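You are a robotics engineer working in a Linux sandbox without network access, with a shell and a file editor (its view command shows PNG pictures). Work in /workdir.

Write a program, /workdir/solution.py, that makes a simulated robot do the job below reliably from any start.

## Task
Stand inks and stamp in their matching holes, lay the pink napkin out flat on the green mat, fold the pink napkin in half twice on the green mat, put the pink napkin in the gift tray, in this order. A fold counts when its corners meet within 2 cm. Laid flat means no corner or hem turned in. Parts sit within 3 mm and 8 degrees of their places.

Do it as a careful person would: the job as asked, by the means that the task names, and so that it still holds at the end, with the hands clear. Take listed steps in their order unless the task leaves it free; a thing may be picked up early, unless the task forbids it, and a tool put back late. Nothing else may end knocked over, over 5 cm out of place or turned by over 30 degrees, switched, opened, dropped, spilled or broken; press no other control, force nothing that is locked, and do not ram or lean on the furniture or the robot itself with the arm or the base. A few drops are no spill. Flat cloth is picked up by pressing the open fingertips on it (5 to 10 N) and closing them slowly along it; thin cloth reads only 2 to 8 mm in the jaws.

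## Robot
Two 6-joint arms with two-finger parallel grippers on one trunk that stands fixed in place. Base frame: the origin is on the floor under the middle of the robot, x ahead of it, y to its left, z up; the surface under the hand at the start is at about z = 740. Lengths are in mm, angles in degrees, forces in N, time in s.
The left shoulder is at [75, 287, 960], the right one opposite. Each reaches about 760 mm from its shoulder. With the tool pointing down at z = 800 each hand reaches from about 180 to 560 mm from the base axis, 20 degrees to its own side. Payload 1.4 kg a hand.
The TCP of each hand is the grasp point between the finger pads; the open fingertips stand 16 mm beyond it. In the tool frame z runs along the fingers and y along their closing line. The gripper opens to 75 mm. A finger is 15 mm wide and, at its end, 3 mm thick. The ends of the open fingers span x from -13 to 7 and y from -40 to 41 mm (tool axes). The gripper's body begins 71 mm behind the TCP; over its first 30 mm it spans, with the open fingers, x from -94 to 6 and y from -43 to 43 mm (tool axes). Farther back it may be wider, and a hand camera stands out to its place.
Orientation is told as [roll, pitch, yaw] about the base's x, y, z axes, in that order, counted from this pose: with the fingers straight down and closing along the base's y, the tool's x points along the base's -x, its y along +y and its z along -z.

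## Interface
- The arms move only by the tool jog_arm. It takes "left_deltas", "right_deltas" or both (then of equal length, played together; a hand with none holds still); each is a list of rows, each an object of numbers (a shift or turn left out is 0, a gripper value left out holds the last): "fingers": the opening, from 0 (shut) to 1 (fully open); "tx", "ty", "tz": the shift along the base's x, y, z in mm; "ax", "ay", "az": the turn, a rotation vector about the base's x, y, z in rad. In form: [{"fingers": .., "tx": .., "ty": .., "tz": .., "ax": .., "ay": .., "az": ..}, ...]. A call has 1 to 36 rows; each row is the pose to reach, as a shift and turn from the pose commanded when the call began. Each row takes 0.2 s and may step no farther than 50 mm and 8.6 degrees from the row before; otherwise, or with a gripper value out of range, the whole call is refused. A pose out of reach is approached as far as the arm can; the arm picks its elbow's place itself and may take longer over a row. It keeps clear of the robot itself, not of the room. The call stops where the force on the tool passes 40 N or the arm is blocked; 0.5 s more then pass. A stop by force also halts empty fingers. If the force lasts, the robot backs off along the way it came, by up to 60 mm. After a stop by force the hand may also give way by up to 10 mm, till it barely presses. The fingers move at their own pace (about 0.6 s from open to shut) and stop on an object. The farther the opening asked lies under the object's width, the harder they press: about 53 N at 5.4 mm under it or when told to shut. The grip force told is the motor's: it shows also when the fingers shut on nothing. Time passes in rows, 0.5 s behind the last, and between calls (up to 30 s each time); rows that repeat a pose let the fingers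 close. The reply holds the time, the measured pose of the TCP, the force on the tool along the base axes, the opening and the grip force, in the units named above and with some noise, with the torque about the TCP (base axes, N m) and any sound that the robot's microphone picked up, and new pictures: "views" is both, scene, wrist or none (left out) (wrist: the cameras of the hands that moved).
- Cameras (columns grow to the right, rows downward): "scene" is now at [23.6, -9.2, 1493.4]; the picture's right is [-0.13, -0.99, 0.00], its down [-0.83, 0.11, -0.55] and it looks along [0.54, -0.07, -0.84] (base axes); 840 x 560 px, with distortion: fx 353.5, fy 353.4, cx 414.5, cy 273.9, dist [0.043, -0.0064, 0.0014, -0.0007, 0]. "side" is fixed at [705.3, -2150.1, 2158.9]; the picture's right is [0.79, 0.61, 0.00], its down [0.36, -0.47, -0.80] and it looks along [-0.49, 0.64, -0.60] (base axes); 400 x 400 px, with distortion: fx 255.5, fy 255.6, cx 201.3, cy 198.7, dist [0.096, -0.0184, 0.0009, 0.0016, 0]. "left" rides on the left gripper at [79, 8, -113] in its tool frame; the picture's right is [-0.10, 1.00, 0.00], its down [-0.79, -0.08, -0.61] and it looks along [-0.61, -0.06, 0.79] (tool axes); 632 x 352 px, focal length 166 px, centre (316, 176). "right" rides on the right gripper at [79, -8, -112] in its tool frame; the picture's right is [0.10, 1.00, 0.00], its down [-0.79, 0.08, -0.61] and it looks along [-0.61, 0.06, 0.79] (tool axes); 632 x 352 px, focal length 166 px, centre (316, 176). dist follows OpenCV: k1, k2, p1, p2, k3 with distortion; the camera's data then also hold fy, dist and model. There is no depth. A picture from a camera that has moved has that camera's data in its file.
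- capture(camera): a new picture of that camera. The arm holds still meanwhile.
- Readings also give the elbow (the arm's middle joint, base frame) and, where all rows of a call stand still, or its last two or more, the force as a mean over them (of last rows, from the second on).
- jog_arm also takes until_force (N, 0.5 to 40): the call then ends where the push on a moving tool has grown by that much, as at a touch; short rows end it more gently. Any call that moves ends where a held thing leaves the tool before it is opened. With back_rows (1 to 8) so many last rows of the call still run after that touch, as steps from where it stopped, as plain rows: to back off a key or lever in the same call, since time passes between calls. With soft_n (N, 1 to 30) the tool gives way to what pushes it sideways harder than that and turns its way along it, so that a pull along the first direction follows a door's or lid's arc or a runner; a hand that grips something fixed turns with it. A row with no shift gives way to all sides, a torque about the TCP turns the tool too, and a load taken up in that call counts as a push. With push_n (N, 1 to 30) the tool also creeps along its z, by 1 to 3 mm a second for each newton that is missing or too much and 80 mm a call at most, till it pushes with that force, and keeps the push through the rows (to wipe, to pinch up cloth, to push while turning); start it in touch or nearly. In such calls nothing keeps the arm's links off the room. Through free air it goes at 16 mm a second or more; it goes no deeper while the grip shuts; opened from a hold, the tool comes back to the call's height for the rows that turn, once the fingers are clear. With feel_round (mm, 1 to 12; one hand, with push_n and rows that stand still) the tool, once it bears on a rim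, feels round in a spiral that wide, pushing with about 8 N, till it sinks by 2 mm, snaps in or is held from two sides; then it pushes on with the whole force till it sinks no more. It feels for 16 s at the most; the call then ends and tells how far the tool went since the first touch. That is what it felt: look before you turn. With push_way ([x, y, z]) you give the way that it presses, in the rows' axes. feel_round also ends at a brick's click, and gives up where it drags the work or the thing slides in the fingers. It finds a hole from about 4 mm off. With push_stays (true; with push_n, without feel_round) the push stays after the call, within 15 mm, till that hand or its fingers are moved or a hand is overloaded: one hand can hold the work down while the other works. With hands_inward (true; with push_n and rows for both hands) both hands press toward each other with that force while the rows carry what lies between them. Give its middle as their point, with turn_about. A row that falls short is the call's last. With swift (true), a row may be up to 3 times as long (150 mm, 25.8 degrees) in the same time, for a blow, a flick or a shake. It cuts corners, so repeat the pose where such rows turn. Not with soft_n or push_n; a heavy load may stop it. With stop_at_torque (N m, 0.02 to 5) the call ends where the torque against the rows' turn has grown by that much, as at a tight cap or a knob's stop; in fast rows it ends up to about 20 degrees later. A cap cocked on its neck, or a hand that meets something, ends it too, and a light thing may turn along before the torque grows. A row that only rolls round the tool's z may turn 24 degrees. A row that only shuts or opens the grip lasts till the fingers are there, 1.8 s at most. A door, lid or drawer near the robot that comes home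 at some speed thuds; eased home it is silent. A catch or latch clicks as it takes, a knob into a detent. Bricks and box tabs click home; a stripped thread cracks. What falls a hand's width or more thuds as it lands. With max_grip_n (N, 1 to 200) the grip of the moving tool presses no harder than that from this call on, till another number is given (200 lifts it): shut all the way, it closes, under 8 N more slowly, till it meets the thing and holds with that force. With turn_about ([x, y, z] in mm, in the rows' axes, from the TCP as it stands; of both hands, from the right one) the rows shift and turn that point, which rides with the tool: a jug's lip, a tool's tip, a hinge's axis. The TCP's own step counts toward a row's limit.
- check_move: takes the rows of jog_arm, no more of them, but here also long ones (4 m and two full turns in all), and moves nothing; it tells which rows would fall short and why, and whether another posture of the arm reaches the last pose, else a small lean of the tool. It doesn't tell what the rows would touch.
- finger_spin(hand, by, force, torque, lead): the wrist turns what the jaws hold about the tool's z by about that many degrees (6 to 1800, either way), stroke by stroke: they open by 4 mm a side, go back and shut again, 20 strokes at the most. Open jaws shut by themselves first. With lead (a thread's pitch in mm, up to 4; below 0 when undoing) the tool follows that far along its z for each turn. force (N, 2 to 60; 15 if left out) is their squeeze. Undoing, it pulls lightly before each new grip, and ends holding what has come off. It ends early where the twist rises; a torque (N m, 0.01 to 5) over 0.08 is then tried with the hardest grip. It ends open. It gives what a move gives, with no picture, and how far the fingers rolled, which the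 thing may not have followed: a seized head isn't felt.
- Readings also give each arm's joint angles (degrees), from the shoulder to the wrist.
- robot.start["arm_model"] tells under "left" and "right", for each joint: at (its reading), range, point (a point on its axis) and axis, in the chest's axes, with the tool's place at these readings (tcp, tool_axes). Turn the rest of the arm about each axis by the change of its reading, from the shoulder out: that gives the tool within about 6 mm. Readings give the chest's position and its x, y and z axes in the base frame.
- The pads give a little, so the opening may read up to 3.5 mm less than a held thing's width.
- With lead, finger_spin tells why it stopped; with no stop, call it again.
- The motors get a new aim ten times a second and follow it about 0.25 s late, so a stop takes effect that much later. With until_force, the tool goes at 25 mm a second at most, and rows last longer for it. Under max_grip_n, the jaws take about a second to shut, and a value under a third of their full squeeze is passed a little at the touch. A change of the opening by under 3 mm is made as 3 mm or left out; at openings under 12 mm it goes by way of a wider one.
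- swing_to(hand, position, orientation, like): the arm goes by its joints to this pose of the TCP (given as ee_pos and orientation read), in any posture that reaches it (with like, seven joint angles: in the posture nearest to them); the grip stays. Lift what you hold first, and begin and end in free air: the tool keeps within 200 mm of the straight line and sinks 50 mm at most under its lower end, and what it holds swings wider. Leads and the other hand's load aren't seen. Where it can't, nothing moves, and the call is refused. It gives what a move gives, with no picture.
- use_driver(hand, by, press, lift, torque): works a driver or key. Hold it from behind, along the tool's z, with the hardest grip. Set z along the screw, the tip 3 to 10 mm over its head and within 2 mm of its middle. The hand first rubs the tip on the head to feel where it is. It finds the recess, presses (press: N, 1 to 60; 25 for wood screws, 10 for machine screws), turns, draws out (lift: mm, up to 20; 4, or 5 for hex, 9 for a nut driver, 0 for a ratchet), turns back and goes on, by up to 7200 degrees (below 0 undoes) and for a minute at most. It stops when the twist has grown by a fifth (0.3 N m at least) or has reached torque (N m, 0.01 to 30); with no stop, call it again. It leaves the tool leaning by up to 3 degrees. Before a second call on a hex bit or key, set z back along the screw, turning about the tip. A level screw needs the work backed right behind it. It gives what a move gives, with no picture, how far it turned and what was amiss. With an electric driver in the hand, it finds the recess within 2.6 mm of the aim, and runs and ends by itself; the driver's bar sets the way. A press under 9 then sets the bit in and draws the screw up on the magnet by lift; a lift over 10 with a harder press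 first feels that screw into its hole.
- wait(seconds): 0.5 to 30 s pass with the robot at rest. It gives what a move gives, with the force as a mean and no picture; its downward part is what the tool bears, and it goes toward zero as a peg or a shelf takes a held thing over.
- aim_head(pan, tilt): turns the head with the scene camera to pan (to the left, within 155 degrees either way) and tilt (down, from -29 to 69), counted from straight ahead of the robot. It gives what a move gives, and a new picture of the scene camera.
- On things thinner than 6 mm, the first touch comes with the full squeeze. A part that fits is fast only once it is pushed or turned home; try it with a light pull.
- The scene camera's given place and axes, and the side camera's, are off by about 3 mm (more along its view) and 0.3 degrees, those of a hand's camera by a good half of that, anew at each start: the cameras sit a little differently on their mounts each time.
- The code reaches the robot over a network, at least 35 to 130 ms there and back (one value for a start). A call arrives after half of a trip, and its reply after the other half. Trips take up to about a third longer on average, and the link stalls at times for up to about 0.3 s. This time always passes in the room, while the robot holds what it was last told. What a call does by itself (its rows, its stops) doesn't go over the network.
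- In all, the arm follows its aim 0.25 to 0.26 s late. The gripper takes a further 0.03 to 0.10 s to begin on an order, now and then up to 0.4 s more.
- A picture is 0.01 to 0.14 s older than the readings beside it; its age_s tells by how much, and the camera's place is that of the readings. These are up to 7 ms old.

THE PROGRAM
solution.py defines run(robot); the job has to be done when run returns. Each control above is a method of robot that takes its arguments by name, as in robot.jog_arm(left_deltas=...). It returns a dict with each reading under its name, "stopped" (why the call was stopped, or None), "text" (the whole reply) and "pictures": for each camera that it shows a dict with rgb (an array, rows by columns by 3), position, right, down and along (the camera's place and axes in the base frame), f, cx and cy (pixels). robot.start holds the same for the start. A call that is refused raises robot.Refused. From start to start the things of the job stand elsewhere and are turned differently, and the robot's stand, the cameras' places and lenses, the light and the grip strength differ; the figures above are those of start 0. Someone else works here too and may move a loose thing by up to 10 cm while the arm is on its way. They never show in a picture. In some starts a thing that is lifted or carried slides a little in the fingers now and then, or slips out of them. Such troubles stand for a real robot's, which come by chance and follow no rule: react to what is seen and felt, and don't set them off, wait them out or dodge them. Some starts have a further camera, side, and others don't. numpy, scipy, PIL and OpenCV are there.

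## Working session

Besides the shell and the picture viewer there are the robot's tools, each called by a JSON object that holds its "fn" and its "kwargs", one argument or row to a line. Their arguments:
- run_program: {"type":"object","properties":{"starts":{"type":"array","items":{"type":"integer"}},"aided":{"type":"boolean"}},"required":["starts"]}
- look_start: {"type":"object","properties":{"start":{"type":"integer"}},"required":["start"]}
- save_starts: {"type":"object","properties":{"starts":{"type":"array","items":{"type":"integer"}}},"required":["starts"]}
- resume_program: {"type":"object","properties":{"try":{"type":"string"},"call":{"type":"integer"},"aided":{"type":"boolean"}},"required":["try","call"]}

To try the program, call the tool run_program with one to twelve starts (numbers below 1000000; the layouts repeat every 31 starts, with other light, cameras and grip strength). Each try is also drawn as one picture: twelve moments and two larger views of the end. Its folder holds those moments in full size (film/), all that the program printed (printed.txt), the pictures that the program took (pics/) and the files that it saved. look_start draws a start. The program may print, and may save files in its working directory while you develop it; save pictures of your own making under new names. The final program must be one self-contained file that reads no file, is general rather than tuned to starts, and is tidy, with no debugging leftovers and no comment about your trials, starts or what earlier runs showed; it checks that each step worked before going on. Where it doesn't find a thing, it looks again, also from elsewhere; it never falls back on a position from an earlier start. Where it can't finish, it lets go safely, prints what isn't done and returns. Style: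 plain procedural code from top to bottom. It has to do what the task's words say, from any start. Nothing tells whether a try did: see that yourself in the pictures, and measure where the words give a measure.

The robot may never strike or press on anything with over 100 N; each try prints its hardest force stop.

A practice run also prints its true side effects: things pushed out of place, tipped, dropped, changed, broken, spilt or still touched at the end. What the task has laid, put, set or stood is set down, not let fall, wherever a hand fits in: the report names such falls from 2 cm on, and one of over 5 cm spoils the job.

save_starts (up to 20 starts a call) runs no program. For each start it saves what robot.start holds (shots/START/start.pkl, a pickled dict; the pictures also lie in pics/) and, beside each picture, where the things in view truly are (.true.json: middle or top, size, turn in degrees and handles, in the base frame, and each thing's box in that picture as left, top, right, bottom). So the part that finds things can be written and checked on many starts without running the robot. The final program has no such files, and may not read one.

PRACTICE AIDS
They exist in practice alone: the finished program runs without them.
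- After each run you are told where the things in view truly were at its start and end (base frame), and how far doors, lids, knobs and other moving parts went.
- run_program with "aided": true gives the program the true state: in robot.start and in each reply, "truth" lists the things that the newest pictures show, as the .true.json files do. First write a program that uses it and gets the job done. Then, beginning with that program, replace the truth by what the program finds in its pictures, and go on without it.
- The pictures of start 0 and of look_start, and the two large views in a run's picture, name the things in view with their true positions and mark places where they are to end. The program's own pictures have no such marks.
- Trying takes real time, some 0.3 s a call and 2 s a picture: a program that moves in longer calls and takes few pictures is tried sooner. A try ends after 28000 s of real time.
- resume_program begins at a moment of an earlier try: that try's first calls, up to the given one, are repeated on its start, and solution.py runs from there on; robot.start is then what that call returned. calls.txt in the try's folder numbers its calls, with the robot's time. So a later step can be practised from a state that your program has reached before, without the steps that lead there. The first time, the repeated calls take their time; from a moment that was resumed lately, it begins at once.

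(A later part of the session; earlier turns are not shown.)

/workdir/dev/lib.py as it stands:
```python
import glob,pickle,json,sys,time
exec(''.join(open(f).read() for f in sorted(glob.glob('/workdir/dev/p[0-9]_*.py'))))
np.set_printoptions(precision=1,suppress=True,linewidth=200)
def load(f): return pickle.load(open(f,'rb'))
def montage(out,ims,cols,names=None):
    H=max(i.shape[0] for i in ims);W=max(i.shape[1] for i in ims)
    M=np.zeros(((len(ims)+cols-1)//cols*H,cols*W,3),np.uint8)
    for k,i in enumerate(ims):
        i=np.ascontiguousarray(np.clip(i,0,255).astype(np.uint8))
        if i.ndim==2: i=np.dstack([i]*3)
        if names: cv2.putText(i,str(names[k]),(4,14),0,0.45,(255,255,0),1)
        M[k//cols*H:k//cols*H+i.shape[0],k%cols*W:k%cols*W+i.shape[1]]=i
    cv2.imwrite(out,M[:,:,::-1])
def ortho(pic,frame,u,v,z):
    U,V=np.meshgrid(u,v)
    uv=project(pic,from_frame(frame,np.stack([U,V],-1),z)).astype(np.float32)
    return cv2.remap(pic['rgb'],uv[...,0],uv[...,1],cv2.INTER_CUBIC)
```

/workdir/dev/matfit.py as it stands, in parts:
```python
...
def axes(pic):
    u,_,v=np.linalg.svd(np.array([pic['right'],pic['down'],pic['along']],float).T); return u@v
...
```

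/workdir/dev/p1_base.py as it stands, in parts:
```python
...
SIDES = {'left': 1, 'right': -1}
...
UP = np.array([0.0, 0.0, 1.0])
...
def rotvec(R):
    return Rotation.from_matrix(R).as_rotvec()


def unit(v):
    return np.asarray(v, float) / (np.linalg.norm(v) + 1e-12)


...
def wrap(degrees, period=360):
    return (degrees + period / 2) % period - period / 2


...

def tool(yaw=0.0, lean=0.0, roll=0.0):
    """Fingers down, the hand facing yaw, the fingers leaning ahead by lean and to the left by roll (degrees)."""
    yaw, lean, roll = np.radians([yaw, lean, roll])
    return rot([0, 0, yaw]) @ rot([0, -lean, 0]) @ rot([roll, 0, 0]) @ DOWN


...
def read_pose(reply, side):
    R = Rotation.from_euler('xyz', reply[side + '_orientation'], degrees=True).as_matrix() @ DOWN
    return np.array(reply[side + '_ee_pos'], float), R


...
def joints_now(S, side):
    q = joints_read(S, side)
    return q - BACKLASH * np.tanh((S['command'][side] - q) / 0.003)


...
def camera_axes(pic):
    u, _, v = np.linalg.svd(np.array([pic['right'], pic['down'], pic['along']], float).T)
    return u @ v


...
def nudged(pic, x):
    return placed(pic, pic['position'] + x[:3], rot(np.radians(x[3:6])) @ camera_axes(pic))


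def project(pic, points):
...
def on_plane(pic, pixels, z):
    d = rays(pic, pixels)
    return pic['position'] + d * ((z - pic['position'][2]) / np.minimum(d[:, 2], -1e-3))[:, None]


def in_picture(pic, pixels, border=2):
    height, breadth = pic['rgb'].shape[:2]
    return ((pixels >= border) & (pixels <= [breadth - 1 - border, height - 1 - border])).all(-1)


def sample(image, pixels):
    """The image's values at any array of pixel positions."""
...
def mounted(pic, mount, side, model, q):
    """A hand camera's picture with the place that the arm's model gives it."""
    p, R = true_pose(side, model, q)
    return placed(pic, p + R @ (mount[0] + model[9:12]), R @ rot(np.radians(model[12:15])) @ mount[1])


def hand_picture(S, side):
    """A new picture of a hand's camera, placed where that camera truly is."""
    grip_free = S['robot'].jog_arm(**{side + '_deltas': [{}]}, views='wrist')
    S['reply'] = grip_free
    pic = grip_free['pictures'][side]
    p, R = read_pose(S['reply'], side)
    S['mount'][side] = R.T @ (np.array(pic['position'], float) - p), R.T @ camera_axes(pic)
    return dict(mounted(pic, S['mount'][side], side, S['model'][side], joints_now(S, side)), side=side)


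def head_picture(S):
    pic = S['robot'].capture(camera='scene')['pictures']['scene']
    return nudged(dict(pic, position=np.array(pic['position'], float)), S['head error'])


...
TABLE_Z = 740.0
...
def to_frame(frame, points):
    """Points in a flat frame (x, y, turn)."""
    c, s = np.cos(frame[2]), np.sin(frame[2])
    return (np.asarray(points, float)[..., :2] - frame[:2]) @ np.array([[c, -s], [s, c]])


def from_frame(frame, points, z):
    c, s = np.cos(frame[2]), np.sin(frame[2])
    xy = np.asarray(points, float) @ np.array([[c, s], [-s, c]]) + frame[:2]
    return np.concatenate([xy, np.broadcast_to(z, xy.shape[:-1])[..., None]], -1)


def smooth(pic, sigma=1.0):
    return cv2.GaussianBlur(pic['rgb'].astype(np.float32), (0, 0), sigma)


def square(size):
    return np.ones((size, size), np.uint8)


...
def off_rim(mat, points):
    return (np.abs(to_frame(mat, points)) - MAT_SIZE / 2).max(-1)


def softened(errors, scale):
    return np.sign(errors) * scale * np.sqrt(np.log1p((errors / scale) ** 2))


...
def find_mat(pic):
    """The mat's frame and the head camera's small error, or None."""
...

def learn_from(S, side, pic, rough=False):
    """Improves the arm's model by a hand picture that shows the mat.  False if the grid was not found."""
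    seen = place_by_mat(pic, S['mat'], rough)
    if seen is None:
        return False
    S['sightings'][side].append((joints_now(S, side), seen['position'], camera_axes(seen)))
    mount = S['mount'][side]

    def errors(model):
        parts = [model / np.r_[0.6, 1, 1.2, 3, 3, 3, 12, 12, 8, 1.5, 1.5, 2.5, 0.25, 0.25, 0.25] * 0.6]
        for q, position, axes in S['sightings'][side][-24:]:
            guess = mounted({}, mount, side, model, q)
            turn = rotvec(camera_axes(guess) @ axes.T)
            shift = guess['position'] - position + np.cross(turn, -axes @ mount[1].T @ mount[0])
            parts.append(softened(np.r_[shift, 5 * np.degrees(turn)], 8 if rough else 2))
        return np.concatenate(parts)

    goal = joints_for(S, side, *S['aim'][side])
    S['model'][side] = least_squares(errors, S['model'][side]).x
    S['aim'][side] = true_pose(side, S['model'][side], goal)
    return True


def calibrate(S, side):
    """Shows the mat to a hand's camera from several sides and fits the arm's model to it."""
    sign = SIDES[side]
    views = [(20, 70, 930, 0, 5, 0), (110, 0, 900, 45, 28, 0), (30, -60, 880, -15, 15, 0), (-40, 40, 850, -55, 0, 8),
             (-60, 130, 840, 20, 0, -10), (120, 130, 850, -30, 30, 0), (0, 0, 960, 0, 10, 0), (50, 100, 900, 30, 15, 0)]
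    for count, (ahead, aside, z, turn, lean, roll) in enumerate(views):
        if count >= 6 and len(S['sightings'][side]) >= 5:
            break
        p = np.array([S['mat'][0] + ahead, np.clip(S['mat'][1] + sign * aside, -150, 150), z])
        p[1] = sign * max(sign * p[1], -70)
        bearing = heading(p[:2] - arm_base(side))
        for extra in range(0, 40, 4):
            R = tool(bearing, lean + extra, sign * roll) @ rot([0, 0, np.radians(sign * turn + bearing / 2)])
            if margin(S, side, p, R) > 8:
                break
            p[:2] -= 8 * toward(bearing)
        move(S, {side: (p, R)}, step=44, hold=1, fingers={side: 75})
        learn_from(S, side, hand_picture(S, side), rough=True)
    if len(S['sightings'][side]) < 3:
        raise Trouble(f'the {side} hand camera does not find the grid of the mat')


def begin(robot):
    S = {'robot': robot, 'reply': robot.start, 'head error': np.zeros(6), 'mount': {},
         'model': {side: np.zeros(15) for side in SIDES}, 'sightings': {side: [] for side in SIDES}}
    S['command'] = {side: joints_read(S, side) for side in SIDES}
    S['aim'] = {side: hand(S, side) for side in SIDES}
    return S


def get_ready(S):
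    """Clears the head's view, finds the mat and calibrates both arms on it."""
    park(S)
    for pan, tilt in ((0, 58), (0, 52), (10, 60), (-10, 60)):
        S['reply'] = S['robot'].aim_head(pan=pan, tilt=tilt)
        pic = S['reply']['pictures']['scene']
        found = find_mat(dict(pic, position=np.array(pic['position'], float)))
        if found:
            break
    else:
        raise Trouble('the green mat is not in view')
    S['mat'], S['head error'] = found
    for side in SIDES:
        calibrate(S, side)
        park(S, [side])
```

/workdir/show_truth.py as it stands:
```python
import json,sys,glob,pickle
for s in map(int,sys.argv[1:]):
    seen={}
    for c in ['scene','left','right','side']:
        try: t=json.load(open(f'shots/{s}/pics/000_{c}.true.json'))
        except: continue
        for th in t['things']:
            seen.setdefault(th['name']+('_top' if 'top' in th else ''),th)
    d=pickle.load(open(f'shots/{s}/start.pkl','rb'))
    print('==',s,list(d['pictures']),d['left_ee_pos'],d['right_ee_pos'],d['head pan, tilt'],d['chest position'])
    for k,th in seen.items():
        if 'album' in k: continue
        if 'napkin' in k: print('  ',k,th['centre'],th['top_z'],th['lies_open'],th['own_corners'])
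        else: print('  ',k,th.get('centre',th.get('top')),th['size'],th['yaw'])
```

View /workdir/pics/a.png

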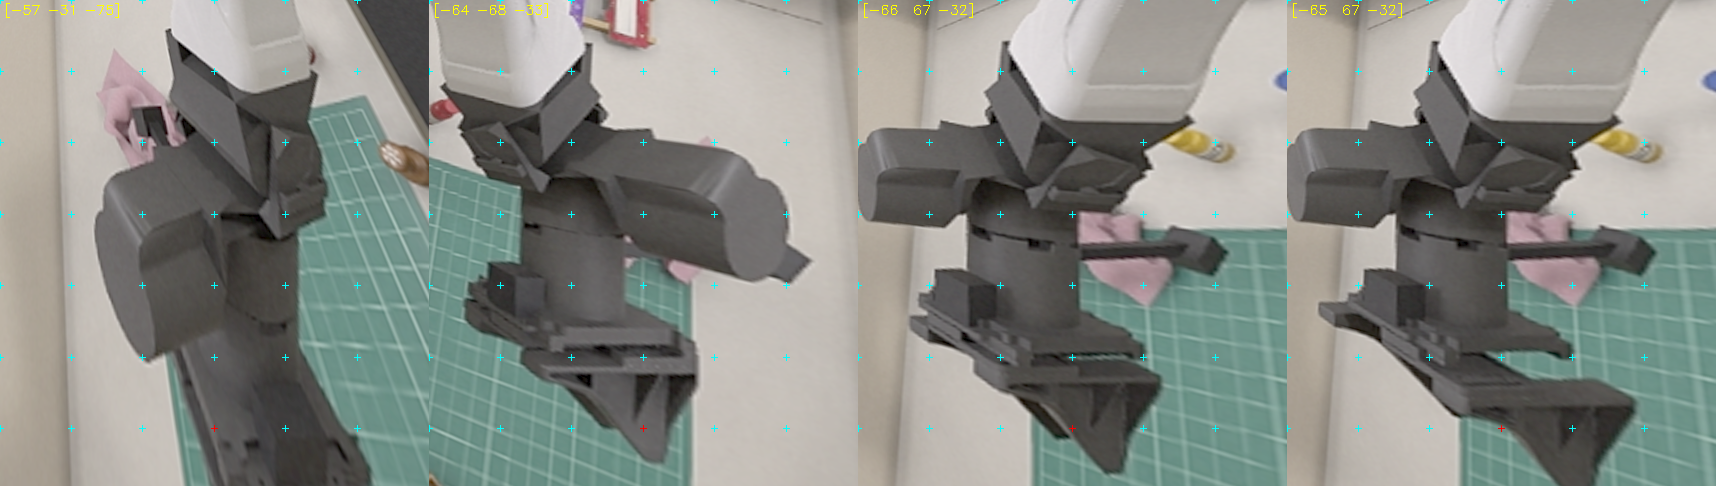

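```bash
cd /workdir && python3 - <<'EOF'
s=open('dev/p1_base.py').read()
s=s.replace('''    grip_free = S['robot'].jog_arm(**{side + '_deltas': [{}]}, views='wrist')
    S['reply'] = grip_free
    pic = grip_free['pictures'][side]
    p, R = read_pose(S['reply'], side)
    S['mount'][side] = R.T @ (np.array(pic['position'], float) - p), R.T @ camera_axes(pic)
    return dict(mounted(pic, S['mount'][side], side, S['model'][side], joints_now(S, side)), side=side)
''','''    S['reply'] = S['robot'].jog_arm(**{side + '_deltas': [{}]}, views='wrist')
    pic = S['reply']['pictures'][side]
    p, R = read_pose(S['reply'], side)
    S['mount'][side] = R.T @ (np.array(pic['position'], float) - p), R.T @ camera_axes(pic)
    return dict(mounted(pic, S['mount'][side], side, S['model'][side], joints_now(S, side)), side=side,
                white=S['white'].get(side))
''')
s=s.replace('''    return nudged(dict(pic, position=np.array(pic['position'], float)), S['head error'])
''','''    return nudged(dict(pic, position=np.array(pic['position'], float), white=S['white'].get('head')), S['head error'])
''')
s=s.replace('''def learn_from(S''','''def table_white(pic, mat):
    """The colour in which this camera shows the white table round the mat."""
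    points = from_frame(mat, grid(np.arange(-220, 300, 15), np.arange(-400, 400, 15)), TABLE_Z)
    pixels = project(pic, points[off_rim(mat, points) > 15])
    colours = sample(smooth(pic), pixels[in_picture(pic, pixels)])
    colours = colours[(colours.min(1) > 0.62 * colours.max(1)) & (colours.max(1) < 252)]
    if len(colours) < 10:
        return np.full(3, 200, np.float32)
    return np.median(colours[colours[:, 1] > 0.7 * np.percentile(colours[:, 1], 80)], 0)


def learn_from(S''')
s=s.replace('''def tool(yaw''','''def grid(*ranges):
    return np.array(list(itertools.product(*ranges)), float)


def tool(yaw''')
s=s.replace('''    sign = SIDES[side]
    views =''','''    sign, whites = SIDES[side], []
    views =''')
s=s.replace('''        learn_from(S, side, hand_picture(S, side), rough=True)
''','''        pic = hand_picture(S, side)
        learn_from(S, side, pic, rough=True)
        whites.append(table_white(pic, S['mat']))
    S['white'][side] = np.median(whites, 0)
''')
s=s.replace("'mount': {},\n","'mount': {}, 'white': {},\n")
s=s.replace('''    S['mat'], S['head error'] = found
''','''    S['mat'], S['head error'] = found
    S['white']['head'] = table_white(pic, S['mat'])
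''')
s=s.replace('''    return np.asarray(v, float) / (np.linalg.norm(v) + 1e-12)''','''    return np.asarray(v, float) / (np.linalg.norm(v, axis=-1, keepdims=True) + 1e-12)''')
open('dev/p1_base.py','w').write(s)
EOF
cat > dev/p2_see.py <<'EOF'


# ---------------------------------------------------------------- finding the inks, the stamp and the tray

# Hue (degrees), its spread and the saturation of each colour, with the table taken as white.
COLOURS = {'blue': (-133, 25, 0.45), 'red': (-3, 13, 0.45), 'yellow': (46, 9, 0.55), 'green': (126, 27, 0.28),
           'brown': (28, 10, 0.42), 'pink': (-32, 24, 0.13)}
# Outlines as (radius, height) from the foot up; the bottles' white label is left out.
INK = {'height': 58, 'radius': 13, 'outline': [(13, 3), (13, 31), (13, 34), (13, 37), (10, 50), (10, 53), (10, 56)],
       'top': (10, 58), 'solid': (33, 42, 50), 'label': (14, 21), 'grips': ((28, 26), (44, 20))}
STAMP = {'height': 54, 'radius': 15, 'outline': [(15, 2), (15, 7), (15, 12), (15, 17), (8, 33), (11.5, 46), (11.5, 50)],
         'top': (11, 51.5), 'solid': (8, 20, 32), 'label': (), 'grips': ((30, 23), (38, 23))}
PARTS = {'blue': INK, 'red': INK, 'yellow': INK, 'green': INK, 'brown': STAMP}
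# The tray in its own frame: outer half size, the holes with their rings' outer radii, and the free floor.
TRAY_HALF = np.array([105.0, 140.0])
HOLES = {'blue': (-78.8, -104.0), 'red': (-40.4, -104.0), 'yellow': (-2.0, -104.0), 'green': (36.4, -104.0),
         'brown': (76.8, -104.0)}
RINGS = {'blue': 18.2, 'red': 18.2, 'yellow': 18.2, 'green': 18.2, 'brown': 20.2}
FLOOR_MIDDLE = np.array([0.0, 31.0])
STRIP_Z = 766.0
FLOOR_Z = 745.0
RIM_Z = 769.0


def likeness(pic, *colours):
    """For each pixel, from 0 to 1, how much it has one of these colours."""
    hue, saturation, value = cv2.split(cv2.cvtColor(np.float32(smooth(pic, 0.7) / pic['white']), cv2.COLOR_RGB2HSV))
    return np.max([np.exp(-(wrap(hue - middle) / spread) ** 4) * np.minimum(saturation * value / (value + 0.05) / full, 1)
                   for middle, spread, full in map(COLOURS.get, colours)], 0)


def part_scores(pic, image, shape, feet, axes):
    """How well a part, with its foot and axis at each of these places, fits the image of its colour."""
    view = feet + 30 * axes - pic['position']
    step = np.maximum(1.4, 1.2 * np.linalg.norm(view, axis=1) / pic['f'])[:, None, None]
    aside = unit(np.cross(axes, view))
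    upward = unit(np.cross(view, aside))
    ahead = np.cross(aside, axes)
    ahead *= np.sign((ahead * upward).sum(1))[:, None]
    rim = np.radians([30, 60, 80, 100, 120, 150])
    marks = [(way * r, 0, h, way, 0) for r, h in shape['outline'] for way in (-1, 1)]
    for (r, h), way in ((shape['top'], 1), ((shape['radius'], 0), -1)):
        marks += [(r * np.cos(a), way * r * np.sin(a), h, np.cos(a), way * np.sin(a)) for a in rim]
    marks = np.array(marks)
    points = feet[:, None] + marks[:, :3] @ np.stack([aside, ahead, axes], 1)
    outward = step * (marks[:, 3:] @ np.stack([aside, upward], 1))
    edge = sample(image, project(pic, points - outward)) - sample(image, project(pic, points + outward))
    solid = sample(image, project(pic, feet[:, None] + axes[:, None] * np.array(shape['solid'])[:, None]))
    score = edge.mean(1) * solid.mean(1)
    for h in shape['label']:
        score *= 1 - 0.3 * sample(image, project(pic, feet + h * axes - shape['radius'] * ahead))
    return score * in_picture(pic, project(pic, feet + 30 * axes))


def best_places(scores, places, apart, count):
    """The best scores, with their places, that lie some way apart."""
    found, scores = [], scores.copy()
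    while len(found) < count and len(scores) and scores.max() > 0.08:
        found.append((scores.max(), places[scores.argmax()]))
        scores[np.linalg.norm(places[:, :2] - found[-1][1][:2], axis=1) < apart] = 0
    return found


def standing_parts(pic, colour, low, high, z=TABLE_Z + 1):
    """Scores and foot points of the likeliest places, within a box, where this part stands."""
    image, shape = likeness(pic, colour), PARTS[colour]
    feet = grid(np.arange(low[0], high[0], 2.5), np.arange(low[1], high[1], 2.5), [z])
    feet = feet[sample(image, project(pic, feet + UP * shape['solid'][1])) > 0.4]
    found = []
    for _, foot in best_places(part_scores(pic, image, shape, feet, np.tile(UP, (len(feet), 1))), feet, 20, 4):
        near = foot + grid(np.arange(-3, 3.1, 0.4), np.arange(-3, 3.1, 0.4), [0])
        scores = part_scores(pic, image, shape, near, np.tile(UP, (len(near), 1)))
        found.append((scores.max(), near[scores > 0.97 * scores.max()].mean(0)))
    return sorted(found, key=lambda entry: -entry[0])


def circle(middle, radius, count):
    turns = np.linspace(0, 2 * np.pi, count, endpoint=False)
    return np.asarray(middle, float) + radius * np.c_[np.cos(turns), np.sin(turns)]


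def tray_scores(pic, images, frames):
    """How well the tray fits the picture in each of these frames: rings on a white strip, and a brown floor."""
    def seen(image, points, z):
        c, s = np.cos(frames[:, 2:]), np.sin(frames[:, 2:])
        x, y = frames[:, :1] + c * points[:, 0] - s * points[:, 1], frames[:, 1:2] + s * points[:, 0] + c * points[:, 1]
        return sample(image, project(pic, np.stack([x, y, np.full_like(x, z)], -1))).mean(1)

    rings = np.mean([seen(images[colour], circle(hole, RINGS[colour] - 2.3, 12), STRIP_Z) for colour, hole in HOLES.items()], 0)
    strip = seen(images['any'], grid(np.linspace(-90, 90, 9), [-129, -79]), STRIP_Z)
    floor = seen(images['brown'], grid([-85, 0, 85], [-50, 30, 120]), STRIP_Z - 10)
    return rings * (1 - strip) * (0.5 + 0.5 * floor)


def find_tray(pic, low, high):
    """The tray's frame, with its middle looked for within a box, or None."""
    images = {colour: likeness(pic, colour) for colour in HOLES}
    images['any'] = np.max(list(images.values()), 0)
    middles = grid(np.arange(low[0] - 130, high[0] + 130, 5), np.arange(low[1] - 130, high[1] + 130, 5), [STRIP_Z])
    frames = []
    for colour in ('blue', 'red', 'yellow'):
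        near = middles[sample(cv2.dilate(images[colour], square(9)), project(pic, middles)) > 0.3]
        ring = np.c_[circle((0, 0), 16, 12), np.zeros(12)]
        for _, middle in best_places(sample(images[colour], project(pic, near[:, None] + ring)).mean(1), near, 8, 8):
            frames += [np.r_[from_frame(np.r_[middle[:2], turn], -np.array(HOLES[colour]), 0)[:2], turn]
                       for turn in np.radians(np.arange(0, 360, 3))]
    if not frames:
        return None
    frames = np.array(frames)
    for size in (3, 1.5, 0.7):
        best = frames[tray_scores(pic, images, frames).argmax()]
        strip = from_frame(best, [0, -104], 0)[:2]
        frames = np.array([np.r_[from_frame(np.r_[strip + size * v[:2], best[2] + size * v[2] / 120], [0, 104], 0)[:2],
                                 best[2] + size * v[2] / 120] for v in grid(*[range(-2, 3)] * 3)])
    scores = tray_scores(pic, images, frames)
    return frames[scores.argmax()] if scores.max() > 0.25 else None


def place_by_tray(pic, tray, empty):
    """The picture with its camera placed by the rings of the empty holes and the strip's edges, or None."""
    light = (smooth(pic, 0.6) / pic['white']).min(2)
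    marks = [(point, unit(point - HOLES[colour])) for colour in empty for point in circle(HOLES[colour], RINGS[colour], 36)
             if abs(point[1] - HOLES[colour][1]) > 7]
    marks += [((x, y), (0, way)) for x in np.linspace(-95, 95, 25) for y, way in ((-135.5, 1), (-72.5, -1))]
    marks += [((way * 100.5, y), (-way, 0)) for y in (-131, -127, -123, -85, -81, -77) for way in (-1, 1)]
    marks, to_white = np.array([mark[0] for mark in marks]), np.array([mark[1] for mark in marks])
    seen = pic
    for reach in (4.5, 2.5, 1.5):
        offsets = np.arange(-reach - 1, reach + 1.01, 0.25)
        scans = project(seen, from_frame(tray, marks[:, None] + to_white[:, None] * offsets[:, None], STRIP_Z))
        profiles = sample(light, scans)
        rise = profiles[:, 8:] - profiles[:, :-8]
        weights = np.maximum(rise - 0.7 * rise.max(1, keepdims=True), 0) + 1e-9
        found = (weights[..., None] * scans[:, 4:-4]).sum(1) / weights.sum(1)[:, None]
        good = in_picture(pic, scans).all(1) & (rise.max(1) > 0.2 * profiles.max(1)) & (profiles.max(1) > 0.3)
        if good.sum() < 30:
            return None

        def errors(v):
            off = to_frame(tray, on_plane(nudged(pic, v), found[good], STRIP_Z)) - marks[good]
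            return np.r_[softened((off * to_white[good]).sum(1) - v[6], 0.15 * reach), v / [8, 8, 4, 1.2, 1.2, 2, 0.5] * 0.5]

        fit = least_squares(errors, np.zeros(7))
        seen = nudged(pic, fit.x)
    return seen if np.sum(np.abs(fit.fun[:-7]) < 0.3) > 25 + 6 * len(empty) else None
EOF
cat > dev/t8.py <<'EOF'
exec(open('/workdir/dev/lib.py').read())
N=dict(zip(PARTS,['blue ink bottle','red ink bottle','yellow ink bottle','green ink bottle','snowflake stamp']))
def test(tag,pic,T,mat,off,head):
    pic['white']=table_white(pic,mat);out=[];t0=time.time()
    for c,n in N.items():
        if n not in T: out.append('-');continue
        xy=T[n]['centre'][:2]+off
        if head: F=standing_parts(pic,c,mat[:2]+[-240,-560],mat[:2]+[300,0])
        elif c[:3] in tag or (c=='brown' and 'snow' in tag): F=standing_parts(pic,c,xy-110,xy+110)
        else: continue
        ok=[f for f in F if np.linalg.norm(f[1][:2]-xy)<12];bad=[f[0] for f in F if np.linalg.norm(f[1][:2]-xy)>=12]
        out.append('%s %s /%.2f'%(c[:3],'%.2f %s'%(ok[0][0],(ok[0][1][:2]-xy).round(1)) if ok else 'none',max(bad+[0])))
    if head:
        tr=find_tray(pic,mat[:2]+[-150,150],mat[:2]+[200,500]);t=T['gift tray']
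        out.append('tray None' if tr is None else 'tray %s %.1f'%(tr[:2]-off-t['centre'][:2],wrap(np.degrees(tr[2])-t['yaw'])))
    print(tag,' | '.join(out),'%.1fs'%(time.time()-t0))
for s in range(20):
    d=load(f'shots/{s}/start.pkl');pic=d['pictures']['scene'];pic['position']=np.array(pic['position'],float)
    T={t['name']+('_top' if 'top' in t else ''):t for t in json.load(open(f'shots/{s}/pics/000_scene.true.json'))['things']}
    if 'gift tray' in T: test(str(s),pic,T,np.r_[T['green mat_top']['top'][:2],0],np.zeros(2),True)
for f in sorted(glob.glob(f'runs/011_start*/p*head*.pkl'))+sorted(glob.glob(f'runs/011_start*/p*right*.pkl')):
    pic,T,H,W,mat=load(f);off=mat[:2]-T['green mat_top']['top'][:2]
    test(f[14:],pic,T,mat,off,'head' in f)
EOF
python3 dev/t8.py
```

```text
0 blu 0.57 [-3.   2.4] /0.15 | red 0.68 [-4.   2.3] /0.18 | yel none /0.00 | gre 0.67 [-2.7 -0. ] /0.24 | bro 0.57 [-4.3  2.2] /0.16 | tray [-4.3  7.8] 0.3 0.7s
1 blu 0.58 [-6.9 -2.6] /0.15 | red 0.66 [-7.5 -2.4] /0.29 | yel 0.54 [-7.  -2.7] /0.18 | gre 0.57 [-8.4 -1.3] /0.30 | bro 0.48 [-4.7 -3.8] /0.15 | tray [-7.5 -3.8] 1.3 0.7s
2 blu 0.55 [ 1.  -3.4] /0.00 | red 0.61 [ 1.5 -3.9] /0.23 | yel 0.62 [ 2.4 -3.1] /0.14 | gre 0.55 [ 0.8 -3.5] /0.38 | bro 0.70 [ 4.9 -6.3] /0.14 | tray [-5.2  0.3] 0.6 0.7s
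3 blu 0.53 [-5.1  4.4] /0.14 | red 0.64 [-5.2  4.1] /0.26 | yel none /0.00 | gre 0.59 [-5.1  3.5] /0.28 | bro 0.70 [-2.7  2.2] /0.33 | tray [-8.6  1.5] 0.1 0.7s
4 blu 0.57 [ 0.8 -0.9] /0.16 | red 0.66 [-0.2  0.4] /0.31 | yel 0.60 [ 0.3 -0.1] /0.17 | gre 0.45 [-1.2  2.4] /0.31 | bro 0.35 [0.6 0.4] /0.00 | tray [-2. -2.] -0.9 0.7s
5 blu 0.55 [-0.9  3.7] /0.00 | red 0.58 [-0.5  3.1] /0.38 | yel 0.63 [-1.5  4.7] /0.21 | gre 0.60 [-1.9  5.1] /0.25 | bro 0.58 [1.2 3.2] /0.24 | tray [-2.   4.5] -0.7 0.7s
6 blu 0.61 [-0.1 -1. ] /0.20 | red 0.63 [-0.2 -1. ] /0.29 | yel 0.54 [-0. -1.] /0.17 | gre 0.59 [-2.9  0.5] /0.35 | bro 0.59 [ 2.5 -3.4] /0.29 | tray [-3.5 -1.8] -0.1 0.7s
7 blu 0.61 [-2.8 -2.9] /0.19 | red 0.28 [-8.   3.8] /0.26 | yel 0.49 [-3.2 -2.5] /0.19 | gre 0.49 [-4.8 -1.2] /0.32 | bro 0.59 [-0.3 -5.5] /0.30 | tray [-5.4 -2. ] 0.3 0.7s
8 blu none /0.55 | red none /0.55 | yel none /0.50 | gre none /0.40 | bro none /0.12 | tray None 0.6s
9 blu 0.56 [ 5.2 -1.4] /0.11 | red 0.57 [ 4.6 -0.8] /0.27 | yel 0.58 [ 6.4 -1.9] /0.18 | gre 0.43 [4.5 0. ] /0.28 | bro 0.63 [ 6.9 -4.5] /0.00 | tray [ 3.2 -0.5] 0.1 0.8s
10 blu 0.53 [-1.2  1.3] /0.15 | red 0.64 [-1.6  0.6] /0.28 | yel 0.52 [-2.6  0.6] /0.00 | gre 0.54 [-1.5  1.1] /0.29 | bro 0.56 [-0.8 -1.9] /0.26 | tray None 0.6s
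11 blu 0.11 [-0.4 -2.6] /0.00 | red 0.67 [-0.4  1.9] /0.28 | yel 0.56 [0.8 1.1] /0.00 | gre 0.56 [-1.6  1.7] /0.28 | bro 0.73 [1.7 0.8] /0.18 | tray [-1.  -0.2] 0.7 0.7s
12 blu 0.54 [-1.3  2.5] /0.00 | red 0.65 [-1.8  3.5] /0.17 | yel 0.62 [-2.1  3.7] /0.16 | gre 0.12 [-4.5 -2.4] /0.29 | bro 0.57 [0.7 1. ] /0.26 | tray [-5.7  0.9] 0.3 0.6s
13 blu 0.52 [ 6.5 -5.3] /0.00 | red 0.64 [ 7.  -5.2] /0.27 | yel 0.63 [ 7.2 -6.7] /0.15 | gre 0.57 [ 5.6 -5.1] /0.30 | bro 0.62 [ 8.8 -7.6] /0.00 | tray [ 1.7 -7.7] 0.1 0.7s
14 blu 0.64 [2.8 0.4] /0.20 | red 0.54 [ 2.6 -0.3] /0.27 | yel 0.53 [ 3.1 -0.8] /0.00 | gre none /0.27 | bro 0.58 [ 4.3 -1.7] /0.22 | tray [3.4 2.2] -0.6 0.7s
15 blu 0.57 [2.5 2.2] /0.14 | red 0.63 [2.7 2. ] /0.16 | yel 0.65 [3.3 2.6] /0.18 | gre 0.19 [1.  9.5] /0.28 | bro 0.54 [3.3 0.6] /0.18 | tray [-1.  4.] 0.0 0.9s
16 blu none /0.00 | red 0.58 [ 6.6 -4.9] /0.12 | yel 0.61 [ 7.5 -5.8] /0.15 | gre 0.60 [ 8.4 -5.8] /0.26 | bro none /0.00 | tray [ 6.6 -0.2] 0.7 0.6s
17 blu 0.41 [-3.1 -6.2] /0.00 | red 0.63 [-4.1 -5.1] /0.26 | yel 0.50 [-4.6 -5.9] /0.00 | gre 0.58 [-4.8 -4.7] /0.35 | bro 0.66 [-3.  -7.7] /0.23 | tray [-4.3 -6. ] 1.0 0.7s
18 blu 0.50 [ 8.8 -4.8] /0.11 | red 0.63 [ 8.9 -6.3] /0.31 | yel 0.40 [ 9.  -5.3] /0.00 | gre 0.57 [ 9.4 -6.4] /0.31 | bro 0.36 [ 6.9 -2.7] /0.00 | tray [ 4.5 -1.5] 0.6 0.7s
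19 blu 0.60 [ 0.8 -3. ] /0.15 | red 0.59 [-0.2 -1.6] /0.16 | yel 0.54 [ 0.4 -2.8] /0.19 | gre 0.54 [ 0.2 -2.3] /0.32 | bro 0.57 [ 2.5 -4.8] /0.21 | tray [ 1.6 -5.3] -0.0 0.7s
0/p029_head_start.pkl blu 0.61 [ 1.  -0.2] /0.17 | red 0.67 [-0.1 -0.1] /0.27 | yel 0.63 [ 0.7 -0.1] /0.21 | gre 0.70 [ 1.1 -1.7] /0.33 | bro 0.55 [-0.3 -0.7] /0.20 | tray [-1.   0.7] 1.0 0.7s
10/p029_head_start.pkl blu 0.53 [0.1 0.4] /0.15 | red 0.67 [-0.4 -0.5] /0.27 | yel 0.53 [-2.3  0.3] /0.00 | gre 0.57 [-1.2  0.5] /0.33 | bro 0.59 [-0.4 -2.2] /0.27 | tray [ 1.4 -0.7] 0.6 0.6s
3/p029_head_start.pkl blu 0.54 [ 1.3 -0.2] /0.13 | red 0.69 [ 0.4 -0.9] /0.29 | yel 0.68 [ 1.7 -0.4] /0.19 | gre 0.55 [-1.2  0.7] /0.31 | bro 0.73 [ 3.2 -4.2] /0.34 | tray [-4.3  0.8] 0.1 0.7s
7/p029_head_start.pkl blu 0.68 [-0.5 -0. ] /0.13 | red 0.61 [-0.5  0.1] /0.30 | yel 0.62 [-1.2  0. ] /0.22 | gre 0.57 [-1.5  1. ] /0.31 | bro 0.64 [ 2.5 -3.1] /0.30 | tray [-2.5  2.1] 0.3 0.7s
0/p040_right_blue.pkl blu 0.59 [ 2.2 -1.7] /0.00 0.0s
0/p042_right_red.pkl red 0.59 [ 2.5 -3. ] /0.00 0.0s
0/p044_right_yellow.pkl yel 0.58 [ 0.5 -2.5] /0.00 0.0s
0/p046_right_green.pkl gre 0.55 [ 1.  -6.1] /0.12 0.0s
0/p048_right_snowflake.pkl bro 0.48 [3.6 1.1] /0.00 0.0s
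10/p040_right_blue.pkl blu 0.55 [-1.9 -0.8] /0.00 0.0s
10/p042_right_red.pkl red 0.63 [-2.6 -2.9] /0.00 0.0s
10/p044_right_yellow.pkl yel 0.62 [-1.4 -0.3] /0.16 0.0s
10/p046_right_green.pkl gre 0.53 [-2.6 -0.6] /0.00 0.0s
10/p048_right_snowflake.pkl bro 0.54 [-0.8 -1.9] /0.26 0.0s
3/p040_right_blue.pkl blu 0.53 [-0.2 -0.8] /0.00 0.0s
3/p042_right_red.pkl red 0.61 [-0.2 -5.4] /0.00 0.0s
3/p044_right_yellow.pkl yel 0.56 [-1.6 -3.9] /0.00 0.0s
3/p046_right_green.pkl gre 0.59 [ 1.8 -0.5] /0.00 0.0s
3/p048_right_snowflake.pkl bro 0.57 [ 0.6 -8.2] /0.18 0.0s
7/p040_right_blue.pkl blu 0.65 [-1.7 -5. ] /0.00 0.0s
7/p042_right_red.pkl red 0.67 [-0.6 -1.6] /0.00 0.0s
7/p045_right_yellow.pkl yel 0.61 [-1.5 -3.1] /0.00 0.0s
7/p047_right_green.pkl gre 0.58 [-1.3 -1.5] /0.00 0.0s
7/p049_right_snowflake.pkl bro 0.65 [ 0.9 -3.7] /0.13 0.0s
```

```bash
cd /workdir && cat > dev/t9.py <<'EOF'
exec(open('/workdir/dev/lib.py').read())
np.set_printoptions(precision=2)
rows=[]
for f in sorted(glob.glob(f'runs/011_start*/p*left_tray.pkl')):
    pic,T,H,W,mat=load(f);off=mat[:2]-T['green mat_top']['top'][:2]
    pic['white']=table_white(pic,mat)
    t=T['gift tray'];fr=np.r_[t['centre'][:2]+off,np.radians(t['yaw'])]
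    f2=find_tray(pic,fr[:2]-100,fr[:2]+100)
    seen=place_by_tray(pic,fr if f2 is None else f2,list(HOLES))
    if seen is None or f2 is None: print(f,f2,seen is None);continue
    light=(smooth(pic,0.6)/pic['white']).min(2)
    def edge(p,n,sign=1,r=2.5):
        o=np.arange(-r-.75,r+.76,.125);sc=project(seen,from_frame(f2,p[:,None]+n[:,None]*o[:,None],STRIP_Z));pr=sample(light if sign>0 else smooth(pic,.6).max(2),sc)
        ri=pr[:,12:]-pr[:,:-12];w=np.maximum(ri-.7*ri.max(1,keepdims=True),0)+1e-9
        e=(w*o[6:-6]).sum(1)/w.sum(1);e[~in_picture(pic,sc).all(1)|(pr.max(1)<.3)]=np.nan;return e
    row=[]
    for c,h in HOLES.items():
        p=circle(h,RINGS[c],48);n=unit(p-h);k=abs(n[:,1])>.35;e=edge(p[k],n[k]);ok=~np.isnan(e)
        row+=list(least_squares(lambda v:np.c_[n[k],np.ones(k.sum())][ok]@v-e[ok],np.zeros(3),loss='cauchy',f_scale=.3).x) if ok.sum()>25 else [np.nan]*3
    x=np.linspace(-95,95,25);y=np.array([-131,-127,-123,-85,-81,-77.])
    for p,n in ((np.c_[x,0*x-135.5],(0,1)),(np.c_[x,0*x-72.5],(0,-1)),(np.c_[0*y-100.5,y],(1,0)),(np.c_[0*y+100.5,y],(-1,0))):
        row.append(np.nanmedian(edge(p,np.tile(n,(len(p),1)).astype(float))))
    p=circle(HOLES['yellow'],13.7,48);row.append(np.nanmedian(edge(p,unit(p-HOLES['yellow']),-1)))
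    rows.append(row);print(f[14:],(f2-fr)*[1,1,57.3],seen['position']-pic['position'],np.degrees(rotvec(camera_axes(seen)@camera_axes(pic).T)))
print(np.nanmedian(rows,0));print(np.nanstd(rows,0))
d=load('shots/8/start.pkl');pic=d['pictures']['scene'];print({k:v for k,v in pic.items() if k!='rgb'})
pic['position']=np.array(pic['position'],float);print(find_mat(pic))
EOF
python3 dev/t9.py 2>&1 | grep -v Warn; python3 show_truth.py 8
```

```text
0/p031_left_tray.pkl [-4.39  3.48  0.24] [-7.26 -5.1  -1.95] [ 1.2  -1.46  0.03]
0/p033_left_tray.pkl [-2.17  2.11 -0.1 ] [-4.22 -2.59 -2.15] [ 0.99 -1.31 -0.25]
0/p035_left_tray.pkl [-2.92  1.05  0.62] [-4.74 -3.55 -1.65] [ 0.88 -1.31  0.55]
0/p037_left_tray.pkl [-4.71  4.38  0.28] [-5.12 -2.75 -0.1 ] [ 0.89 -1.09  0.09]
10/p031_left_tray.pkl [-0.46  1.73  0.9 ] [-4.71  0.57 -3.29] [-0.46 -1.22  0.46]
10/p033_left_tray.pkl [-0.51  1.39 -0.1 ] [-3.4   2.1  -2.48] [-0.28 -1.01 -0.48]
10/p035_left_tray.pkl [-0.78  2.4   0.43] [-2.35  0.55 -1.3 ] [-0.2  -0.77  0.07]
10/p037_left_tray.pkl [-0.69  3.7   0.19] [-2.23  0.88 -1.5 ] [-0.24 -0.65 -0.16]
3/p031_left_tray.pkl [ -3.     1.04 359.41] [-3.71 -2.45 -3.57] [ 0.64 -1.2  -0.51]
3/p033_left_tray.pkl [ -3.57   6.99 360.79] [-4.53 -2.37 -2.09] [ 0.44 -1.21  0.54]
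3/p035_left_tray.pkl [ -3.84   1.64 359.74] [-3.49 -0.99 -2.26] [ 0.51 -1.3  -0.24]
3/p037_left_tray.pkl [ -2.67  -0.88 359.61] [-2.47 -1.99 -3.06] [ 0.64 -1.2  -0.34]
7/p031_left_tray.pkl [ -2.53   5.07 360.31] [-4.04  1.31 -3.2 ] [-0.5  -0.91  0.3 ]
7/p033_left_tray.pkl [ -3.77   5.52 359.64] [-2.91  2.05 -0.71] [-0.43 -0.74 -0.43]
7/p035_left_tray.pkl [ -1.53   5.99 361.03] [-3.26 -0.75 -1.41] [-0.41 -0.91  0.99]
7/p037_left_tray.pkl [ -2.63   4.37 360.31] [-1.38  0.65 -1.99] [-0.46 -0.57  0.31]
[-0.04 -0.02  0.14 -0.03 -0.01  0.14 -0.   -0.03  0.25  0.03 -0.04  0.17  0.04  0.01  0.16  0.55  0.23 -0.05 -0.   -0.74]
[0.13 0.11 0.19 0.06 0.07 0.16 0.08 0.09 0.11 0.05 0.07 0.13 0.06 0.05 0.15 0.55 0.13 0.32 0.17 0.18]
{'position': array([  20.7,    1.3, 1489.6]), 'right': array([ 0.02, -1.  ,  0.  ]), 'down': array([-0.87, -0.02, -0.5 ]), 'along': array([ 0.5 ,  0.01, -0.87]), 'f': 342.7, 'cx': 414.5, 'cy': 273.9, 'fy': 342.6, 'dist': array([ 0.04, -0.01,  0.  , -0.  ,  0.  ]), 'model': 'radial', 'age_s': 0.048}
(array([483.54,  55.75,  -0.  ]), array([ 0.  ,  0.  ,  2.82, -0.33,  0.01, -0.  ]))
== 8 ['scene', 'right', 'left', 'side'] [258.7, 79.2, 1012.7] [308.7, -122.3, 956.7] [1.1, 60.0] [0.1, -0.0, 960.1]
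   gift tray [521.0, 309.0, 755.0] [210.0, 280.0, 26.0] 25.0
   blue ink bottle [523.0, -349.0, 769.0] [26.0, 26.0, 58.0] 76.0
   red ink bottle [274.0, -296.0, 769.0] [26.0, 26.0, 58.0] 121.0
   yellow ink bottle [411.0, -350.0, 769.0] [26.0, 26.0, 58.0] -147.0
   green ink bottle [257.0, -187.0, 769.0] [26.0, 26.0, 58.0] 107.0
   snowflake stamp [377.0, -240.0, 767.0] [30.0, 30.0, 54.0] 41.0
   pink napkin [551.0, -159.0, 757.0] 793.0 0.33 [[526.0, -67.0, 744.0], [514.0, -161.0, 741.0], [577.0, -300.0, 741.0], [653.0, -97.0, 743.0]]
   green mat_top [475.0, 50.0, 742.0] [420.0, 380.0] -90.0
   gift tray_top [508.0, 337.0, 745.0] [202.0, 210.0] 25.0
   ribbed drying rest [485.0, -465.0, 746.0] [82.0, 250.0, 12.0] -90.0
```

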